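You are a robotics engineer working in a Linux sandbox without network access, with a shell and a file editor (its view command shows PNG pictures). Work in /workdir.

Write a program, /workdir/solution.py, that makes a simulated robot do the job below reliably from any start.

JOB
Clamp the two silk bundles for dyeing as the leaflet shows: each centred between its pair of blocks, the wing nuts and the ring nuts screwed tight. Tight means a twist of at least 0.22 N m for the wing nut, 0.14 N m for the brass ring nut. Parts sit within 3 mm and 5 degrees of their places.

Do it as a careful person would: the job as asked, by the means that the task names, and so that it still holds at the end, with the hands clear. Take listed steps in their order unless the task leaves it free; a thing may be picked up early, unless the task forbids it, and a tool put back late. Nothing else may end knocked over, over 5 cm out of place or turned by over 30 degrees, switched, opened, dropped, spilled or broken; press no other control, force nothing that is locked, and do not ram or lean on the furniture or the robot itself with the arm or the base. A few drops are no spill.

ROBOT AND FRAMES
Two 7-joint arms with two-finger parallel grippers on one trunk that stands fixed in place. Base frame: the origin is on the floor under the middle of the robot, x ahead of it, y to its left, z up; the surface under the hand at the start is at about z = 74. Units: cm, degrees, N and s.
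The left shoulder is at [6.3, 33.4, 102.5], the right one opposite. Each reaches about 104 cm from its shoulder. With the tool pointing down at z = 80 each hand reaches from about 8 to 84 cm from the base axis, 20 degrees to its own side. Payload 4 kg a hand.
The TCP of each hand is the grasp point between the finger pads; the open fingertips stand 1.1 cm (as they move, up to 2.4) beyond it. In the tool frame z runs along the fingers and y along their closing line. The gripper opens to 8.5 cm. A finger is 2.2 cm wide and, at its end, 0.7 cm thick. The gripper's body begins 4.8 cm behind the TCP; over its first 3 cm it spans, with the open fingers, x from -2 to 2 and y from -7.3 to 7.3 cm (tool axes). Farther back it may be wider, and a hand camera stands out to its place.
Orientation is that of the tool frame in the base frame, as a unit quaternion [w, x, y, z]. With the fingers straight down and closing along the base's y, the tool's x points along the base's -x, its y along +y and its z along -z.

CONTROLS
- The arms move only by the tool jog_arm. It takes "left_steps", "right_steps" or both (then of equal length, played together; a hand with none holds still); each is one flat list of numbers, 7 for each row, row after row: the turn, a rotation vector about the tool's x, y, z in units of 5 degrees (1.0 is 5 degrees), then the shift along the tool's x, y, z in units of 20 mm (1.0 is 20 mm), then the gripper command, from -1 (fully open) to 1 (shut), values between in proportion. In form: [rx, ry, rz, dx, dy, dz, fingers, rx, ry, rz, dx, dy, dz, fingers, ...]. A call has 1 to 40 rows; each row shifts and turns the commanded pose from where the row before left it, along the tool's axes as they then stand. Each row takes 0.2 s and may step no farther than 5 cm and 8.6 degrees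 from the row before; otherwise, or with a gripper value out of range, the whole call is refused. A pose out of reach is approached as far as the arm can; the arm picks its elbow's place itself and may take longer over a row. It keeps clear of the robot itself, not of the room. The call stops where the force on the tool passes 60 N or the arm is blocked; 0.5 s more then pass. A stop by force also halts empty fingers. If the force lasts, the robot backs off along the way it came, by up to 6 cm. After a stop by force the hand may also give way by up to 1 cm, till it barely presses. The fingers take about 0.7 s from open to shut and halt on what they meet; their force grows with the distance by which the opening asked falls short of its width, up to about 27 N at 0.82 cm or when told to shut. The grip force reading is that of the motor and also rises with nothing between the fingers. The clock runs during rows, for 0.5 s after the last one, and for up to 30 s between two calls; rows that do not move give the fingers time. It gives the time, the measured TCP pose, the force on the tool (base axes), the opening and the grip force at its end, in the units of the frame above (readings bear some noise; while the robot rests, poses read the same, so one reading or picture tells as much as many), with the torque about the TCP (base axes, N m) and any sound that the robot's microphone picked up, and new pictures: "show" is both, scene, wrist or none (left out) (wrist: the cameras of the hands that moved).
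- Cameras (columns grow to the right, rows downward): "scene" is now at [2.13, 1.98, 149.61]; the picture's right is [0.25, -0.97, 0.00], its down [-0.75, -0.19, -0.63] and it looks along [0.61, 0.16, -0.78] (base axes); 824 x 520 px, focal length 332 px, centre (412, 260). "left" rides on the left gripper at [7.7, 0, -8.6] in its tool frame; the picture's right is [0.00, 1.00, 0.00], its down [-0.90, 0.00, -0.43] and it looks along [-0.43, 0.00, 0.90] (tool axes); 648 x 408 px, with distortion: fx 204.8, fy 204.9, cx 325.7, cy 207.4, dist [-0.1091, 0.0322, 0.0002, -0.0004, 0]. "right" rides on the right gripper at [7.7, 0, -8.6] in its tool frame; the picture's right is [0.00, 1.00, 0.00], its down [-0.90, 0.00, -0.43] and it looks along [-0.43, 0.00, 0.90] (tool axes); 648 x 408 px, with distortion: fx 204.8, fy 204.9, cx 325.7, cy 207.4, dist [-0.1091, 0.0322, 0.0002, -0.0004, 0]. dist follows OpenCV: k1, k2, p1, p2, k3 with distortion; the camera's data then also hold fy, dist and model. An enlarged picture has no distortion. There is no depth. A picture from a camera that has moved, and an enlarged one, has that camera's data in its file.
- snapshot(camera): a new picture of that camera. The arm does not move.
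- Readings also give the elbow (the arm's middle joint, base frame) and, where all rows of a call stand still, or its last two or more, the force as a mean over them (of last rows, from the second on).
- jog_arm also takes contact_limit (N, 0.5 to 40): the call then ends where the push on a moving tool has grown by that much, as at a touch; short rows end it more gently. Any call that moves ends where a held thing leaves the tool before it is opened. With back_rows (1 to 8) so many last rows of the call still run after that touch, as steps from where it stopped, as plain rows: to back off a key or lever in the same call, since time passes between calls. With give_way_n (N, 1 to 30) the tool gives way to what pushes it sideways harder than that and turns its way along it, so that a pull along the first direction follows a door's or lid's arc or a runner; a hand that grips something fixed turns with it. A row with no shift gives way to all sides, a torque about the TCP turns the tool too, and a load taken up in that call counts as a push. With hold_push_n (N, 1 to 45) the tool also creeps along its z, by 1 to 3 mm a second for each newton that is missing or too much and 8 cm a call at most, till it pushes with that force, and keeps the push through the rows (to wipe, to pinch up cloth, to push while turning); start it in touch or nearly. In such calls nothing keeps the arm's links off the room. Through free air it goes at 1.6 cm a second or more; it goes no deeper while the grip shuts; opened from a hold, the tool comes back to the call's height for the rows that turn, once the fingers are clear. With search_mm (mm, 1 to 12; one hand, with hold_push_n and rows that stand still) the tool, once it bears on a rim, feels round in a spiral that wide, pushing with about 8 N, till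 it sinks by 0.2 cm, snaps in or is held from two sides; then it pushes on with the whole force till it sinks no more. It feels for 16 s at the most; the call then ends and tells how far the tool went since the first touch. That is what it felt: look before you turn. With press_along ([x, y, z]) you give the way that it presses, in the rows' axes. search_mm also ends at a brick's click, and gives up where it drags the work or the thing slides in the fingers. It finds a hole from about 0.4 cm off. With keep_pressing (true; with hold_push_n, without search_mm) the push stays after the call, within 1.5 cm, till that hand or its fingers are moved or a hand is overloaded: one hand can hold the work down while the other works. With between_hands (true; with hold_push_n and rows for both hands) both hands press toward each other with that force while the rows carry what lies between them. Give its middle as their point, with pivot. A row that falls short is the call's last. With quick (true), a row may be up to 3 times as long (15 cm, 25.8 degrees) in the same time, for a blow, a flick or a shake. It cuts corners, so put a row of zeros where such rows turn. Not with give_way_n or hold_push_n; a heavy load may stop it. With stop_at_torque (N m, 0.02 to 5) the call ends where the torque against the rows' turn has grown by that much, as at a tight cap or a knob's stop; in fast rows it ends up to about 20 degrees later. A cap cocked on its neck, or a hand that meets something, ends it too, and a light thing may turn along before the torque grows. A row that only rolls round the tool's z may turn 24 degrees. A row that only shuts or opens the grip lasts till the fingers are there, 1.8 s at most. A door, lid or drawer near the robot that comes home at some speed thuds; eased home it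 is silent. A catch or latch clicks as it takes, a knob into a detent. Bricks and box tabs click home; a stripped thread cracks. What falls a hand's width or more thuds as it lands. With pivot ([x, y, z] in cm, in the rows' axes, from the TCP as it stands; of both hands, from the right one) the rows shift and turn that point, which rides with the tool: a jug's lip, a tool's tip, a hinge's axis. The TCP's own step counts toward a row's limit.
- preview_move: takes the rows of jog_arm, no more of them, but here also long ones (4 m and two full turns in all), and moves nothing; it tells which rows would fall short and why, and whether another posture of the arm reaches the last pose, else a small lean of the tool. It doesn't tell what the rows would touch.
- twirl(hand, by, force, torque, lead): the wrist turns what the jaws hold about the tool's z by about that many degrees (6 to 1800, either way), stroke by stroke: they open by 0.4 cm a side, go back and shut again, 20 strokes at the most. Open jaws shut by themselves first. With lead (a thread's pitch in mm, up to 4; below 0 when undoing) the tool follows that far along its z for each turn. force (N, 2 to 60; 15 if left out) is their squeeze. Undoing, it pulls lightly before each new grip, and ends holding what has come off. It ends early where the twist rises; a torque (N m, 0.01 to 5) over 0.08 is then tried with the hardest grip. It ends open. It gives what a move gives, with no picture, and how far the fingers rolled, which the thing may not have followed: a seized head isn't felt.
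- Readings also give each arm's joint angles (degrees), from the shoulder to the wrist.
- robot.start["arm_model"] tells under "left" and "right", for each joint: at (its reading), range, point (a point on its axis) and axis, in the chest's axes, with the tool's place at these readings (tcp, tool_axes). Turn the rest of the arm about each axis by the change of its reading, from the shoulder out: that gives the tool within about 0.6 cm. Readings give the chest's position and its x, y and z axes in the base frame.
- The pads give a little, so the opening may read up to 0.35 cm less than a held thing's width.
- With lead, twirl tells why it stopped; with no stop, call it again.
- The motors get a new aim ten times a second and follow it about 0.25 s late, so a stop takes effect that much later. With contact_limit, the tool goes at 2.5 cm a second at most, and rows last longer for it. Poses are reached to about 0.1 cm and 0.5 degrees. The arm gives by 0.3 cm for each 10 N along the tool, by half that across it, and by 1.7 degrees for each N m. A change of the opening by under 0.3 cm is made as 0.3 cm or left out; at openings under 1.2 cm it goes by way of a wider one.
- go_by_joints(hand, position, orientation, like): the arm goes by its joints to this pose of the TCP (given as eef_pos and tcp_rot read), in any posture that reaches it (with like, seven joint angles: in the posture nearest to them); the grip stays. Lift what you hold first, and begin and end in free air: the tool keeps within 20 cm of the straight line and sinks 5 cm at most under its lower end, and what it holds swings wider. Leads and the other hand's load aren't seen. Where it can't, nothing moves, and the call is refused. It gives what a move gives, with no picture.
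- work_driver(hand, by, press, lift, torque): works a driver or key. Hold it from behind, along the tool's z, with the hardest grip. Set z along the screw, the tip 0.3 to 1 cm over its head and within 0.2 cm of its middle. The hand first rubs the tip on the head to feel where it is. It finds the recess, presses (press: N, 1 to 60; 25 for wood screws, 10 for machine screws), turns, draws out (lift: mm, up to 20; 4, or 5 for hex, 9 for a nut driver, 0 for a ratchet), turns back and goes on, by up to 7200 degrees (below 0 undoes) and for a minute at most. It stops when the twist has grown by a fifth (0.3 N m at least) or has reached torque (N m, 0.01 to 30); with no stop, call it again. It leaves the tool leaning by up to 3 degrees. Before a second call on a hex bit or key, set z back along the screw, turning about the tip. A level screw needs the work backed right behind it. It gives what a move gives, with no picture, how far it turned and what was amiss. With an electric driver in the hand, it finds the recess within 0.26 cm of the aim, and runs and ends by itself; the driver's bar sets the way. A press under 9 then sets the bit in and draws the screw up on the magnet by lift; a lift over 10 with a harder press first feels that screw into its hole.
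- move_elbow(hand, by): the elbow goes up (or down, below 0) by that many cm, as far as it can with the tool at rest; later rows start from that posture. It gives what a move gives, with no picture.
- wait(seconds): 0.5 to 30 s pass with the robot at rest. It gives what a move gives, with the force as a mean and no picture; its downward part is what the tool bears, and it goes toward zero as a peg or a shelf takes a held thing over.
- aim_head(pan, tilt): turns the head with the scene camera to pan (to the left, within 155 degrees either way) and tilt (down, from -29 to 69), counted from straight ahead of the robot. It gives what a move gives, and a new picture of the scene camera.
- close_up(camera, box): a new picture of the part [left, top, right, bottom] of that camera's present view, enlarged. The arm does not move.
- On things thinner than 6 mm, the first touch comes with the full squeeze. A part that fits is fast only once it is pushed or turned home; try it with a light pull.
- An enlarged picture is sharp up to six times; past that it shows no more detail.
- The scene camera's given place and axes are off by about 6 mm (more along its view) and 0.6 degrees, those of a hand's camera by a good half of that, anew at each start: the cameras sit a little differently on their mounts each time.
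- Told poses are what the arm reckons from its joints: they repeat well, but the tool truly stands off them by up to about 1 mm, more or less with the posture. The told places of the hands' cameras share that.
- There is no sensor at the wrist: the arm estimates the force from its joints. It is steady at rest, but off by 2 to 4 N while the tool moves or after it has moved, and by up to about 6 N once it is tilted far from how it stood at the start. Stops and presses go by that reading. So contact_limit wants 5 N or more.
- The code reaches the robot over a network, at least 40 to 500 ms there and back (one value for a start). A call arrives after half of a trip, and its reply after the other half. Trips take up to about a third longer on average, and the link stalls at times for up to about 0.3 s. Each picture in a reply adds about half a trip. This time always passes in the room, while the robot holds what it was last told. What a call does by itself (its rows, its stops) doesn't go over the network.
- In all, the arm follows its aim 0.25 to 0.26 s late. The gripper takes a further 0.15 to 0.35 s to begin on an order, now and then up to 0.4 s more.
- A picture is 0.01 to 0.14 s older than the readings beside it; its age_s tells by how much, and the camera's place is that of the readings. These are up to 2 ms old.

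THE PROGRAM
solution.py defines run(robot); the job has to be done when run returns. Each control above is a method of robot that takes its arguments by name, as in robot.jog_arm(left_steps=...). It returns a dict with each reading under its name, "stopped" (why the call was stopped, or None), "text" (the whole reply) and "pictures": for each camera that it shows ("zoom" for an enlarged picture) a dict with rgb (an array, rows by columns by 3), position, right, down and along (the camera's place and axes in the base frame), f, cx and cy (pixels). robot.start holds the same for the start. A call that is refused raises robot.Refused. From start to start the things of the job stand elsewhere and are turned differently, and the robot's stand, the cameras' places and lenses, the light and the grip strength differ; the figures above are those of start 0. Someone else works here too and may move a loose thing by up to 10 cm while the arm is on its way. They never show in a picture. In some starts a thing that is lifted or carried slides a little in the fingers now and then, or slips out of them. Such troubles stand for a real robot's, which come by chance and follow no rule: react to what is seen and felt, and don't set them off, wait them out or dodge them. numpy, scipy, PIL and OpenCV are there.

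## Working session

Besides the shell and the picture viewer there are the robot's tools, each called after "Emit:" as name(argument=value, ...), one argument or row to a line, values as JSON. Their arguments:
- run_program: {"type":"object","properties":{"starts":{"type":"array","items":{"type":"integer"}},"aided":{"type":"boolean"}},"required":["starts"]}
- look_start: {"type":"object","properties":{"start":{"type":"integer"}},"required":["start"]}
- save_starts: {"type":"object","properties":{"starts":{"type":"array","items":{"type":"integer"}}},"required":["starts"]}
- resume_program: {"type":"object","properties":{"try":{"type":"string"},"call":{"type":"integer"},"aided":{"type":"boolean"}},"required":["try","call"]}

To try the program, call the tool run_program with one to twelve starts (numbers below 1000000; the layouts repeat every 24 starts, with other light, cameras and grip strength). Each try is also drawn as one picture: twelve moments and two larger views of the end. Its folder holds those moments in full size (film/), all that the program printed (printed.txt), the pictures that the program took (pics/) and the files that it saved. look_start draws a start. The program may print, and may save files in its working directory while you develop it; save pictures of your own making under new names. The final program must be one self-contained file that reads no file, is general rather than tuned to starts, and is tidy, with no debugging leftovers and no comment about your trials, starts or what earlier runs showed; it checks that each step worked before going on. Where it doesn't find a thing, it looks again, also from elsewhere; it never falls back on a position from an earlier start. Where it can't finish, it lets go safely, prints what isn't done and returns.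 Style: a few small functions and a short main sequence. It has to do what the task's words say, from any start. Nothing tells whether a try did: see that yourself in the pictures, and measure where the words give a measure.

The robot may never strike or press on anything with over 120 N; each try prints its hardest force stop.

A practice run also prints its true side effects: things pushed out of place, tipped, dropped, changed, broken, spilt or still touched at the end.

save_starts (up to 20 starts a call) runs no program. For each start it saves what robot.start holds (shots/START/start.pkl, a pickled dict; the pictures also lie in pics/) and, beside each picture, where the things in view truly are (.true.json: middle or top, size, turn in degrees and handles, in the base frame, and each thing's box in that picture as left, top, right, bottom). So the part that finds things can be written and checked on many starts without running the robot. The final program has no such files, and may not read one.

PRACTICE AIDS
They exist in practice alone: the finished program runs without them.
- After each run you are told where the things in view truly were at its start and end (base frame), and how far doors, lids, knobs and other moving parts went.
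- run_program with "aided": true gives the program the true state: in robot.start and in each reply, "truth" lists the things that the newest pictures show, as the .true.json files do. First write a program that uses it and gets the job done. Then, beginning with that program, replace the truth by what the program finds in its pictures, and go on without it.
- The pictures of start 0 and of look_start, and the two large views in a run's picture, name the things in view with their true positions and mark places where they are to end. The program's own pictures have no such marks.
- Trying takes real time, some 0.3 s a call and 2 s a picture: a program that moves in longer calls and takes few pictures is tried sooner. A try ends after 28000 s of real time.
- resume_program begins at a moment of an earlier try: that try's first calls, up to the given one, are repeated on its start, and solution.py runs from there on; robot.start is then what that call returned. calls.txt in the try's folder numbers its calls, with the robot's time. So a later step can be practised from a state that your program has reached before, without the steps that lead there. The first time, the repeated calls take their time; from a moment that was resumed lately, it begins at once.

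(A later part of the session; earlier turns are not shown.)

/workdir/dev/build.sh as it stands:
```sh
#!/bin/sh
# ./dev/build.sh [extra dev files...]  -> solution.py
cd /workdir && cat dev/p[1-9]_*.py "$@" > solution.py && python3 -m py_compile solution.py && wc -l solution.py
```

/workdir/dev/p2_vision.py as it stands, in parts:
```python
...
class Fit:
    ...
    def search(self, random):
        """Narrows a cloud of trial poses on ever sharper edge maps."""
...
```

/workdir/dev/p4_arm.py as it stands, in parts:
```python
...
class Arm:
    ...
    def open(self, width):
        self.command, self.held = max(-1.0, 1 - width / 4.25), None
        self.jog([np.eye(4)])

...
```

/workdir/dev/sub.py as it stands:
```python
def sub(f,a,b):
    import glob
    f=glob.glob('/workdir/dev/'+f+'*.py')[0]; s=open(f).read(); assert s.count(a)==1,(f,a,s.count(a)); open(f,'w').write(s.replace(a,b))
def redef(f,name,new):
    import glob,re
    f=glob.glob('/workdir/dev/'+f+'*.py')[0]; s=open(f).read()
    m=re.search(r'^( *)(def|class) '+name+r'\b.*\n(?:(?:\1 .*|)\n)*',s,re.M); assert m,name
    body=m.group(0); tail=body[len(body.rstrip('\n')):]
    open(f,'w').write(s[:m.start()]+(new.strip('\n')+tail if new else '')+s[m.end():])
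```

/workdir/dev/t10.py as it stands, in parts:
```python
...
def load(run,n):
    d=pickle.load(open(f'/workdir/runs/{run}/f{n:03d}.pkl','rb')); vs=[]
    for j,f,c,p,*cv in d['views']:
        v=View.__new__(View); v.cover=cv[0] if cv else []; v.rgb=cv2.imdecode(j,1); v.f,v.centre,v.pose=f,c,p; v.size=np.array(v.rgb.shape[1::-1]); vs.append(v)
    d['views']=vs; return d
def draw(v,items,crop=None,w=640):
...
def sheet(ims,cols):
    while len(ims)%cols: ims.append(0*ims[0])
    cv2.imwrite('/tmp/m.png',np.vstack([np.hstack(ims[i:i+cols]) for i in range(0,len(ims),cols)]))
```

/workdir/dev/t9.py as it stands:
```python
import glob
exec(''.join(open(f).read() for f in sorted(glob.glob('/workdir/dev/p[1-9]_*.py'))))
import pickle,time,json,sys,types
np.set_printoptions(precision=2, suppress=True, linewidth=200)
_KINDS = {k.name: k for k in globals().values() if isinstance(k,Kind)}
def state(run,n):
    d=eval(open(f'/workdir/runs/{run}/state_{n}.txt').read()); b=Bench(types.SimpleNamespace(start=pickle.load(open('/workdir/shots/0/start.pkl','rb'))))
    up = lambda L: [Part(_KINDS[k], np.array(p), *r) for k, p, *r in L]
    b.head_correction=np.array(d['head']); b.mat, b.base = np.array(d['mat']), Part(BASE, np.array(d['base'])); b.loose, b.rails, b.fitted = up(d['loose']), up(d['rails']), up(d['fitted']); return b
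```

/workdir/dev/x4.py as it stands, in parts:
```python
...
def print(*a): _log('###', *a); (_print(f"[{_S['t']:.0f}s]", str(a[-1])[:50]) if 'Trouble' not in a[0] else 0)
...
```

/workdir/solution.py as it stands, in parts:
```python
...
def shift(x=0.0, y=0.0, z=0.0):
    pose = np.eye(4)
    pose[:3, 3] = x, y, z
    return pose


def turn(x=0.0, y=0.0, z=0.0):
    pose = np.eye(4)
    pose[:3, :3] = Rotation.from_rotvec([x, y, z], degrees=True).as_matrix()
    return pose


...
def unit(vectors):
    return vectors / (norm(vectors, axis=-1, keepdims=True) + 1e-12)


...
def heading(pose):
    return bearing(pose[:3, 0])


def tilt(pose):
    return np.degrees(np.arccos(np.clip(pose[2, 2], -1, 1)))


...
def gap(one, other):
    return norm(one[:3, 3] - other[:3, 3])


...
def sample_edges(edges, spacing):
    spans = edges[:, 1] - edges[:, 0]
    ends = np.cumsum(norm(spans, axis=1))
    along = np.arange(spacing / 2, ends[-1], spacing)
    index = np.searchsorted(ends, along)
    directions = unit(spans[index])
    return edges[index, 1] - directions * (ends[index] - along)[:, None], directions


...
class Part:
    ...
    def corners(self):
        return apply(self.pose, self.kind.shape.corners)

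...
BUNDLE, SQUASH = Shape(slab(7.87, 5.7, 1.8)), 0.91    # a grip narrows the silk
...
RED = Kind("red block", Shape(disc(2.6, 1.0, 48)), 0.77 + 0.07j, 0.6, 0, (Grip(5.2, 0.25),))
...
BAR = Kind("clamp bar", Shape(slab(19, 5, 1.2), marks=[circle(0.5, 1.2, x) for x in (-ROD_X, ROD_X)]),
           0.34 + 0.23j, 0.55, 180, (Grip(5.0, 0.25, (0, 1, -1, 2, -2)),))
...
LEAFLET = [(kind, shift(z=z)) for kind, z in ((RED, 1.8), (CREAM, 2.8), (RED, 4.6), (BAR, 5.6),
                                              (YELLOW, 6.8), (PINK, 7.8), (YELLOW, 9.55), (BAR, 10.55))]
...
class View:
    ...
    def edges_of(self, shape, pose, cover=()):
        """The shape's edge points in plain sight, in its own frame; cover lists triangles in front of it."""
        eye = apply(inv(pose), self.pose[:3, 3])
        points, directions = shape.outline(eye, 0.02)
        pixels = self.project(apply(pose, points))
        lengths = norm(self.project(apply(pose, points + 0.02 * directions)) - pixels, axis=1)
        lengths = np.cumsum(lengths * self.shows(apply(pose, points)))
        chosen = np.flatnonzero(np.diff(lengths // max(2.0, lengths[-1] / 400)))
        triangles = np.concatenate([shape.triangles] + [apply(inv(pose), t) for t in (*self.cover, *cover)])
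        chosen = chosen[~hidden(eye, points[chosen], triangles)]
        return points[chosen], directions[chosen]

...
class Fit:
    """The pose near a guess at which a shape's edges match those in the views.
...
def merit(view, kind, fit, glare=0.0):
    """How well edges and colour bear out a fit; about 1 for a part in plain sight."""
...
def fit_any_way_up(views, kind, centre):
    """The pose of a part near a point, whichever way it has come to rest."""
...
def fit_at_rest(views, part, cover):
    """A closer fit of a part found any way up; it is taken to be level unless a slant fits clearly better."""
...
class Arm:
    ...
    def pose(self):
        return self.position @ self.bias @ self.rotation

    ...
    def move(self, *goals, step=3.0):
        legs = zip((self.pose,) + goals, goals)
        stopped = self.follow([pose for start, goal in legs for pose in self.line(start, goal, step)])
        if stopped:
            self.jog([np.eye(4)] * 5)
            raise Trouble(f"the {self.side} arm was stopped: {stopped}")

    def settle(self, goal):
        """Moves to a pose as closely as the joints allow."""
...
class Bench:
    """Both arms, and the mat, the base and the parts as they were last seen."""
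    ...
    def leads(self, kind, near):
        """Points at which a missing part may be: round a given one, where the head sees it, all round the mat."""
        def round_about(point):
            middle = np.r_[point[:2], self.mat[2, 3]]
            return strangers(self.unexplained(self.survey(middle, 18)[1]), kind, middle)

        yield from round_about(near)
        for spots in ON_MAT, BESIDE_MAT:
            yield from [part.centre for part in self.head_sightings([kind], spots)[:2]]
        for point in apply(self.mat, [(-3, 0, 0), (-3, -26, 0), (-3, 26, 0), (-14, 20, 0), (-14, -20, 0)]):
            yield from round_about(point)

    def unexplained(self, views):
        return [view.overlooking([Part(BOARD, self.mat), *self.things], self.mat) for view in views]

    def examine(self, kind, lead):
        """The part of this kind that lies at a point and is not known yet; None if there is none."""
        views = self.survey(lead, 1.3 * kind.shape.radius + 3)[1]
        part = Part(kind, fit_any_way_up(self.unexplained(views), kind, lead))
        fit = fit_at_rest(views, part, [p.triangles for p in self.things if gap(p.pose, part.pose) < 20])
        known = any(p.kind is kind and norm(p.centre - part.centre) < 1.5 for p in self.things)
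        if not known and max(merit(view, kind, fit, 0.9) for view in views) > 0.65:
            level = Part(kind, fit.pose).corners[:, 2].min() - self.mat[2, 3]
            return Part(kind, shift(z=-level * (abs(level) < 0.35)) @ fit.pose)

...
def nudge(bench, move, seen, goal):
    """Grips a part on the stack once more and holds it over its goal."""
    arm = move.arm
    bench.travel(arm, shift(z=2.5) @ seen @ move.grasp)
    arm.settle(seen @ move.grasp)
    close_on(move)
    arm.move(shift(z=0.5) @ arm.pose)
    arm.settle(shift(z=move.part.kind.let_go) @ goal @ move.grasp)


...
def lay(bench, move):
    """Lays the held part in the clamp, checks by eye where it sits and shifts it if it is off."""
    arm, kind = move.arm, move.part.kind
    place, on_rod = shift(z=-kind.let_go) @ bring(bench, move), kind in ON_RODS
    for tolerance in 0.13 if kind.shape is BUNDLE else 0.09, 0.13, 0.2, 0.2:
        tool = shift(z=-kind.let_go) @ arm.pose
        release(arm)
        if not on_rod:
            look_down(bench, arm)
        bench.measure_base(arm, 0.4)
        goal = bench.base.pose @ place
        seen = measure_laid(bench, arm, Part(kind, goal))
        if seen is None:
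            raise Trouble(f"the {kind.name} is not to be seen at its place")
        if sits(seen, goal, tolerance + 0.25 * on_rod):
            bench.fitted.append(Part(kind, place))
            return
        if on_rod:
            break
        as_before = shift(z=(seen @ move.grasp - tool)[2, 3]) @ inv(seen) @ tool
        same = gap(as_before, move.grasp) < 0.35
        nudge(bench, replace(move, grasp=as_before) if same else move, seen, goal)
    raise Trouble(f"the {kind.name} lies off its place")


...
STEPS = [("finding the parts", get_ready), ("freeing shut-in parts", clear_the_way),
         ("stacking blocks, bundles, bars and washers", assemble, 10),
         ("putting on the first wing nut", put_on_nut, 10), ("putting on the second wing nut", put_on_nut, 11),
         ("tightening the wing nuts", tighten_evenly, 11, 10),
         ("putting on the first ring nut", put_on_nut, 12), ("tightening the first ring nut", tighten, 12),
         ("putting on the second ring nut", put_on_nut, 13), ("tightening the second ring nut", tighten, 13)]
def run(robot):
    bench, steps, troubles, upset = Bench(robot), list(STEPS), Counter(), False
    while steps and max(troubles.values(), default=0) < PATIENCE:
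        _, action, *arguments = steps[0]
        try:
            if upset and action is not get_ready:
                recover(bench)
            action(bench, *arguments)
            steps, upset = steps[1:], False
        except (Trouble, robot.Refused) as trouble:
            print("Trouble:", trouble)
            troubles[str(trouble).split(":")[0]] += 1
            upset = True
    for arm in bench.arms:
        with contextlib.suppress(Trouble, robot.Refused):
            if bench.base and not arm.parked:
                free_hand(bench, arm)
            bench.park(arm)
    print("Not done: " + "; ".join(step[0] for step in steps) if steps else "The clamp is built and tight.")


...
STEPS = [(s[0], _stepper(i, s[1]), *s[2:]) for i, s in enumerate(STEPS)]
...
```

```bash
cd /workdir && cat dev/t10.py; for r in 043_start330 043_start329 043_start324; do echo == $r; grep -E "in base|recover|take [a-z]" runs/$r/log.txt | sed 's/  */ /g' | awk '/INJECT/{next} /take [a-z]/{printf "\n%s %s: ", $1, $4; next} /recover/{printf " R "; next} /in base/{x=$7; y=$8; if (x*x+y*y<1) printf "(%s %s %s) ", $7,$8,$9}' | grep "(" | cut -c1-140; done; grep "find ->" runs/043_start330/log.txt | sed -n 2p | cut -c1-220; grep -n "red s=" runs/043_start327/log.txt | sed 's/  */ /g' | cut -c1-90 | head -40
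```

```text
exec(open('/workdir/dev/t9.py').read())
def load(run,n):
    d=pickle.load(open(f'/workdir/runs/{run}/f{n:03d}.pkl','rb')); vs=[]
    for j,f,c,p,*cv in d['views']:
        v=View.__new__(View); v.cover=cv[0] if cv else []; v.rgb=cv2.imdecode(j,1); v.f,v.centre,v.pose=f,c,p; v.size=np.array(v.rgb.shape[1::-1]); vs.append(v)
    d['views']=vs; return d
def draw(v,items,crop=None,w=640):
    im=cv2.resize(v.rgb[...,::-1],None,fx=2,fy=2,interpolation=cv2.INTER_CUBIC); im=(255*(im/255.)**.7).astype(np.uint8)
    for shape,pose,cover in items:
        P,D=v.edges_of(shape,pose,cover)
        for p in (v.project(apply(pose,P))[::3]*2+.5 if len(P) else []): cv2.circle(im,tuple(int(round(q)) for q in p*16),16,(0,255,0),-1,cv2.LINE_AA,4)
    if crop is not None:
        px=v.project(crop)*2; c=(px.min(0)+px.max(0))/2; h=max((px.max(0)-px.min(0))*[1,1/.632])*.6
        im=cv2.getRectSubPix(im,(int(2*h),int(2*h*.632)),tuple(c))
    return cv2.resize(im,(w,int(w*.632)),interpolation=cv2.INTER_AREA)
def sheet(ims,cols):
    while len(ims)%cols: ims.append(0*ims[0])
    cv2.imwrite('/tmp/m.png',np.vstack([np.hstack(ims[i:i+cols]) for i in range(0,len(ims),cols)]))
== 043_start330
[32s red: (0.02 -0.11 2.17) (0.01 0.04 2.22) 
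[122s cream: (-0.05 -0.01 2.92) 
[178s red: (-0.09 -0.01 4.14) (0.13 -0.00 4.13) (0.06 0.11 4.42) 
[348s clamp: (0.05 0.16 4.72) 
[480s red: (0.03 -0.07 4.66) (0.01 -0.07 2.71) 
[654s red: (0.01 0.12 4.58) (-0.03 -0.05 2.80) 
[716s red: (0.07 0.01 4.18) 
[764s clamp: (0.16 -0.03 5.67) 
[1159s yellow: (-0.45 -0.17 6.72) 
[1219s yellow: (-0.03 0.02 6.62) 
[1257s pink: (-0.01 -0.03 7.81) 
[1302s yellow:  R (0.03 -0.04 7.85) 
[1444s yellow: (-0.02 0.00 9.59) 
[1498s clamp:  R (-0.03 0.00 9.66) 
[1593s clamp: (0.01 -0.07 10.68) 
== 043_start329
[136s red: (-0.10 -0.02 2.16) (0.07 -0.03 2.15) 
[228s cream: (-0.05 0.09 2.52) 
[559s red: (0.18 -0.00 4.59) (-0.08 0.07 2.84) 
[638s red: (-0.03 0.02 4.43) 
[696s clamp:  R (-0.01 0.03 4.68) 
[806s clamp:  R (0.02 0.07 4.63) 
[924s clamp: (-0.08 -0.03 5.58) 
[1075s yellow: (0.06 0.03 6.63) 
[1138s pink: (-0.01 -0.01 7.73) 
[1195s yellow:  R (0.00 -0.01 7.81) 
[1303s yellow: (0.08 -0.04 9.63) 
[1362s clamp: (0.14 -0.00 10.56) 
== 043_start324
[192s red: (0.02 -0.03 2.15) 
[427s cream: (0.25 0.04 2.79) (-0.03 0.04 1.85) 
[512s cream: (-0.10 -0.00 2.89) 
[563s red: (-0.01 -0.01 4.20) 
[622s clamp: (0.12 -0.00 5.64) 
[667s yellow: (-0.03 0.08 6.64) 
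[721s pink:  R (-0.06 0.07 7.01) 
[802s pink: (0.02 0.05 7.74) 
[848s yellow:  R (0.03 0.04 7.82) 
[962s yellow: (0.02 0.00 9.69) 
[1014s clamp:  R (-0.02 -0.01 9.63) 
[480s c293] find -> red block [64.37  6.7  79.94] tilt 0 missing [] [([64.4, 6.5, 77.2], 0), ([64.4, 6.6, 80.0], 0)]
10:[58s c21] fit5 red s=0.74 at [ 63. -25.97 74.99] y0.0 t0.5 d -0.03 0.12 0.10 r 0.1 0.5 
13:[75s c34] fit6 red s=0.44 at [59.5 1.54 93.31] y29.8 t0.3 d 0.03 0.00 -0.00 r 0.0 0.0 -
14:[75s c34] fit7 red s=0.52 at [59.39 1.5 93.17] y29.7 t1.4 d -0.07 0.03 -0.14 r -0.4 1.2
15:[75s c34] fit8 red s=0.52 at [59.37 1.5 93.16] y29.3 t1.4 d -0.08 0.04 -0.15 r -0.6 1.2
28:[127s c75] fit12 red s=0.10 at [52.8 24.38 81. ] y-169.3 t79.7 d 0.41 0.51 -0.41 r -7.9
29:[127s c75] fit13 red s=0.03 at [52.51 24.56 81.62] y-156.9 t0.0 d 0.09 0.20 0.62 r 0.0 
31:[151s c85] fit14 red s=0.08 at [72.72 24.95 81.39] y-172.9 t67.6 d 0.13 0.40 -1.03 r 2.
32:[151s c85] fit15 red s=0.03 at [72.56 25.45 81.13] y-179.3 t0.0 d 0.01 0.45 -0.99 r 0.0
34:[204s c114] fit16 red s=0.13 at [52.99 23.08 79.55] y-171.1 t92.7 d 0.26 -0.35 -0.07 r 
35:[204s c114] fit17 red s=0.02 at [52.6 24.09 78.69] y-128.7 t0.0 d 0.02 0.18 -0.40 r 0.0
37:[231s c124] fit18 red s=0.08 at [72.38 24.4 83.59] y-167.6 t60.6 d -0.29 -0.07 0.95 r 7
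38:[231s c124] fit19 red s=0.01 at [72.36 24.43 83.13] y-174.3 t0.0 d -0.32 -0.47 0.75 r 0
40:[274s c146] fit20 red s=0.15 at [ 59.17 -45.08 73.71] y-49.0 t80.2 d -0.00 0.00 -0.00 r
41:[274s c146] fit21 red s=0.03 at [ 59.33 -44.65 74.3 ] y-48.8 t0.0 d -0.20 0.10 1.01 r 0
43:[297s c156] fit22 red s=0.15 at [ 58.39 -46.26 75.38] y-33.7 t55.1 d -0.00 0.00 0.00 r 
44:[297s c156] fit23 red s=0.09 at [ 58.4 -46.06 74.7 ] y-37.2 t0.0 d 0.34 0.46 -0.46 r 0.
46:[339s c178] fit24 red s=0.12 at [59.3 6.72 76.21] y-85.6 t81.7 d 0.02 0.41 -0.85 r 0.4 
47:[339s c178] fit25 red s=0.04 at [60.01 6.72 75.85] y-91.3 t0.0 d 0.24 0.41 -0.80 r 0.0 
49:[365s c188] fit26 red s=0.08 at [72.48 26.9 76.58] y-167.1 t79.0 d -0.38 0.19 -0.82 r -
50:[365s c188] fit27 red s=-0.00 at [72.45 27.27 75.86] y-166.5 t0.0 d -0.43 0.08 -1.14 r 
52:[407s c208] fit28 red s=0.37 at [59.57 0.86 75.78] y-163.5 t4.6 d 0.05 0.19 0.52 r 7.2 
53:[407s c208] fit29 red s=0.00 at [59.53 0.7 75.26] y-160.6 t0.0 d 0.00 0.00 0.00 r 0.0 0
55:[431s c218] fit30 red s=0.38 at [64.71 23.2 73.68] y54.5 t71.1 d 0.33 0.05 -0.31 r 1.2 
56:[431s c218] fit31 red s=0.13 at [63.57 22.9 73.59] y82.6 t0.0 d -0.33 -0.25 -0.06 r 0.0
58:[474s c240] fit32 red s=0.05 at [ 52.58 -42.63 79.05] y174.5 t56.2 d -0.19 -0.10 0.22 r
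59:[474s c240] fit33 red s=0.03 at [ 52.8 -42.18 78.86] y161.1 t0.0 d -0.16 -0.03 0.25 r 0
61:[500s c250] fit34 red s=0.08 at [ 58.77 -40.01 85.35] y123.7 t77.7 d -0.04 0.27 0.62 r 
62:[500s c250] fit35 red s=0.03 at [ 57.94 -40.72 85.12] y123.8 t0.0 d -0.50 -0.11 0.79 r 
66:[524s c254] fit36 red s=0.74 at [ 72.42 -15.93 74.99] y-0.0 t0.6 d 0.02 0.13 0.09 r 0.2
69:[539s c265] fit37 red s=0.48 at [59.56 1.48 93.16] y-14.9 t0.0 d 0.09 0.01 0.00 r 0.0 0
70:[539s c265] fit38 red s=0.54 at [59.53 1.47 93.12] y-15.0 t0.9 d 0.07 0.01 -0.04 r 0.5 
71:[539s c265] fit39 red s=0.53 at [59.54 1.47 93.12] y-15.1 t0.9 d 0.07 0.01 -0.04 r 0.5 
74:[547s c269] fit41 red s=0.50 at [59.38 1.64 78.89] y-14.9 t0.4 d 0.02 -0.01 0.00 r -0.0
75:[547s c269] fit42 red s=0.53 at [59.35 1.63 78.85] y-14.9 t1.1 d -0.00 -0.01 -0.03 r 0.
76:[547s c269] fit43 red s=0.53 at [59.35 1.63 78.85] y-14.7 t1.1 d -0.00 -0.01 -0.03 r 0.
81:[561s c278] fit45 red s=0.50 at [ 64.22 -28.52 79.29] y-44.7 t0.1 d -0.01 0.01 -0.00 r 
82:[561s c278] fit46 red s=0.56 at [ 64.11 -28.5 79.16] y-44.8 t1.4 d -0.10 0.04 -0.12 r -
83:[561s c278] fit47 red s=0.56 at [ 64.11 -28.5 79.16] y-45.1 t1.5 d -0.10 0.04 -0.13 r -
90:[611s c319] fit50 red s=0.09 at [52.22 23.82 82.35] y-146.6 t72.2 d -0.45 -0.03 0.98 r 
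91:[611s c319] fit51 red s=0.03 at [52.61 24.55 81.58] y-150.1 t0.0 d 0.04 0.23 0.55 r 0.0
```

```bash
cd /workdir && cat > dev/lay.py <<'E'
import sys,re,glob,numpy as np,collections
first=collections.defaultdict(list); seqs=[]
for d in sorted(sum([glob.glob(f'/workdir/runs/{a}_*') for a in sys.argv[1:]],[])):
    cur=None
    for l in open(d+'/log.txt'):
        m=re.search(r'\] take (\w+) \w* ?(left|right) .*lean (\d+) roll \S+>(\S+)',l)
        if m or 'recover' in l or 'tighten' in l:
            if cur and cur[1]:
                first[cur[0]].append(cur[1][0])
                if len(cur[1])>1: seqs.append((d[-12:],cur))
            cur=[m.group(1),[],m.group(2)[0],m.group(3),m.group(4),l.split()[0]] if m and m.group(1) in('red','cream','yellow','pink') and 'RELAY' not in l else None
        m=re.search(r'measure -> in base (\S+) (\S+) (\S+)',l)
        if m and cur:
            x,y,z=map(float,m.groups())
            if x*x+y*y<1.5: cur[1].append((x,y))
for k,v in first.items():
    v=np.array(v); print(k,len(v),'mean',v.mean(0).round(3),'sd',v.std(0).round(3),'r90',np.quantile(np.hypot(*v.T),.9).round(2),'max',np.hypot(*v.T).max().round(2))
for d,c in seqs: print(d,c[0],*c[2:],*c[1])
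E
python3 dev/lay.py 041 042 043
```

```text
red 54 mean [-0.01  -0.019] sd [0.045 0.045] r90 0.1 max 0.13
cream 26 mean [-0.04   0.011] sd [0.079 0.038] r90 0.13 max 0.28
yellow 53 mean [0.007 0.007] sd [0.059 0.05 ] r90 0.12 max 0.18
pink 26 mean [ 0.038 -0.01 ] sd [0.063 0.042] r90 0.12 max 0.14
041_start307 red r 0 -7 [170s (-0.04, -0.1) (0.06, 0.1)
041_start309 red r 10 12 [36s (0.03, -0.11) (-0.07, 0.02)
041_start310 red r 0 -7 [34s (0.06, -0.07) (0.01, -0.03)
041_start310 yellow r 0 53 [416s (0.12, 0.01) (0.03, 0.04)
041_start310 yellow r 0 53 [699s (0.1, -0.01) (0.04, 0.15) (0.12, -0.04)
041_start311 cream r 0 55 [97s (-0.15, -0.01) (0.12, -0.07) (0.06, 0.01)
041_start311 yellow r 0 57 [603s (-0.11, 0.06) (-0.0, -0.05)
041_start312 pink l 0 -72 [295s (0.13, 0.04) (0.09, -0.08)
041_start315 yellow r 5 61 [460s (0.13, 0.03) (-0.03, -0.06)
042_start316 red r 10 12 [263s (-0.08, 0.04) (-0.02, 0.01)
042_start319 yellow l 5 -70 [238s (-0.06, 0.08) (-0.01, -0.11)
042_start319 yellow r 18 -44 [343s (0.04, -0.12) (-0.03, 0.15) (0.07, -0.03)
042_start320 yellow r 24 -48 [502s (0.09, -0.08) (-0.12, 0.05)
042_start322 red r 10 12 [163s (-0.11, 0.03) (0.07, 0.05)
043_start301 cream l 0 -65 [181s (-0.16, -0.04) (0.03, 0.04)
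043_start301 yellow l 0 -68 [361s (-0.02, 0.11) (-0.0, -0.09)
043_start305 yellow r 0 -80 [432s (0.11, -0.0) (0.09, 0.01)
043_start326 cream r 0 59 [112s (-0.28, -0.02) (-0.04, 0.03)
043_start326 yellow l 0 -55 [744s (0.06, -0.12) (-0.01, 0.09)
043_start327 yellow r 0 57 [1941s (0.18, 0.0) (-0.11, 0.22) (-0.02, -0.01)
043_start329 red r 0 -21 [136s (-0.1, -0.02) (0.07, -0.03)
043_start330 red r 10 11 [32s (0.02, -0.11) (0.01, 0.04)
043_start330 red r 10 11 [178s (-0.09, -0.01) (0.13, -0.0) (0.06, 0.11)
043_start331 red l 0 -3 [360s (-0.11, -0.06) (0.1, -0.03)
```

```bash
cd /workdir && python3 - <<'E'
exec(open('/workdir/dev/sub.py').read())
sub('p1','along = np.arange(spacing / 2, ends[-1], spacing)','along = np.arange(spacing / 2, ends.max(initial=0), spacing)')
sub('p2','max(2.0, lengths[-1] / 400)','max(2.0, lengths.max(initial=0) / 400)')
sub('p5','''        """Points at which a missing part may be: round a given one, where the head sees it, all round the mat."""''',
'''        """Points at which a part lost near a point may be: at its place, round that point, anywhere else."""''')
sub('p5','''        yield from round_about(near)
''','''        due, place = LEAFLET[len(self.fitted)]
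        on_stack = Part(kind, self.base.pose @ place).centre
        if kind is due and norm((near - on_stack)[:2]) < 12:
            yield on_stack
        yield from round_about(near)
''')
sub('p5','''        part = Part(kind, fit_any_way_up(self.unexplained(views), kind, lead))
        fit = fit_at_rest(views, part, [p.triangles for p in self.things if gap(p.pose, part.pose) < 20])
        known =''','''        flat = shift(*lead) @ turn(z=heading(self.base.pose)) @ shift(z=-kind.shape.height / 2)
        cover = [p.triangles for p in self.things if gap(p.pose, flat) < 20]
        fit = max((fit_at_rest(views, Part(kind, guess), cover)
                   for guess in (flat, fit_any_way_up(self.unexplained(views), kind, lead))), key=lambda f: f.support)
        part = Part(kind, fit.pose)
        known =''')
sub('p5','''            level = Part(kind, fit.pose).corners[:, 2].min() - self.mat[2, 3]
            return Part(kind, shift(z=-level * (abs(level) < 0.35)) @ fit.pose)''','''            level = part.corners[:, 2].min() - self.mat[2, 3]
            return Part(kind, shift(z=-level * (abs(level) < 0.35)) @ part.pose)''')
sub('p7','for tolerance in 0.13 if kind.shape is BUNDLE else 0.09, 0.13, 0.2, 0.2:','for tolerance in 0.13 if kind.shape is BUNDLE else 0.11, 0.13, 0.16, 0.2:')
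sub('p7','''    """Grips a part on the stack once more and holds it over its goal."""
    arm = move.arm
''','''    """Grips a part on the stack once more and holds it over its goal, short by what the eye may have erred."""
    arm, short = move.arm, 0.06 * unit((seen - goal)[:2, 3])
''')
sub('p7','arm.settle(shift(z=move.part.kind.let_go) @ goal @ move.grasp)','arm.settle(shift(*short, move.part.kind.let_go) @ goal @ move.grasp)')
sub('p9','''    bench, steps, troubles, upset = Bench(robot), list(STEPS), Counter(), False
''','''    bench, steps, troubles, upset = Bench(robot), list(STEPS), Counter(), False
    failures = Trouble, robot.Refused, ValueError, IndexError, cv2.error
''')
sub('p9','except (Trouble, robot.Refused) as trouble:','except failures as trouble:')
sub('p9','contextlib.suppress(Trouble, robot.Refused)','contextlib.suppress(*failures)')
E
dev/build.sh; awk 'length>120' solution.py; cat > /tmp/t.py <<'E'
exec(open('/workdir/dev/t10.py').read())
d=load('043_start324',133)
f=Fit(d['views'],BAR.shape,d['guess'],[2.5, 0.3, 2, 5, 45, 5],d['frame'],d['cover']); print('crash case',f.support,f.pose[:3,3])
d=load('043_start327',28); vs=d['views']
f=fit_at_rest(vs,Part(RED,shift(59.5,1.5,76.67)),d['cover']); print(f.support,f.pose[:3,3],tilt(f.pose),[merit(v,RED,f,.9) for v in vs])
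sheet([draw(v,[(RED.shape,f.pose,d['cover'])],w=480) for v in vs],3)
E
OMP_NUM_THREADS=1 python3 /tmp/t.py
```

```text
1666 solution.py
crash case 0.5565644812410376 [58.48  1.44 93.15]
0.5395479712109397 [59.57  1.27 76.81] 0.0 [np.float64(0.7342975289985151), np.float64(0.885982191636191), np.float64(0.771968600439514)]
```

View /tmp/m.png

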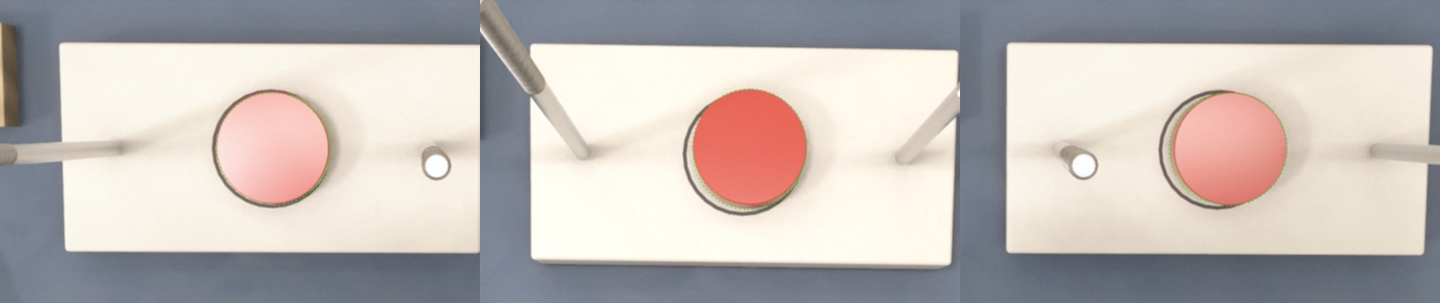

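```bash
cd /workdir && dev/build.sh && mkdir -p dev/bak4 && cp dev/p[1-9]_*.py dev/bak4/ && python3 - <<'E'
import ast,re
s=open('solution.py').read(); t=ast.parse(s)
names=[n.name for n in ast.walk(t) if isinstance(n,(ast.FunctionDef,ast.ClassDef))]+[x.id for n in t.body if isinstance(n,ast.Assign) for tg in n.targets for x in ast.walk(tg) if isinstance(x,ast.Name)]+[a.asname or a.name for n in t.body if isinstance(n,(ast.Import,ast.ImportFrom)) for a in n.names]
print('unused',[n for n in set(names) if len(re.findall(r'\b'+n+r'\b',s))<2 and not n.startswith('__')])
print(re.findall(r'.*(?:\bopen\(.*["\']|pickle|truth|DEV).*',s))
E
md5sum solution.py
```

```text
1666 solution.py
unused ['run']
[]
ecab6c16f454d73a19d10a3a499891f2  solution.py
```

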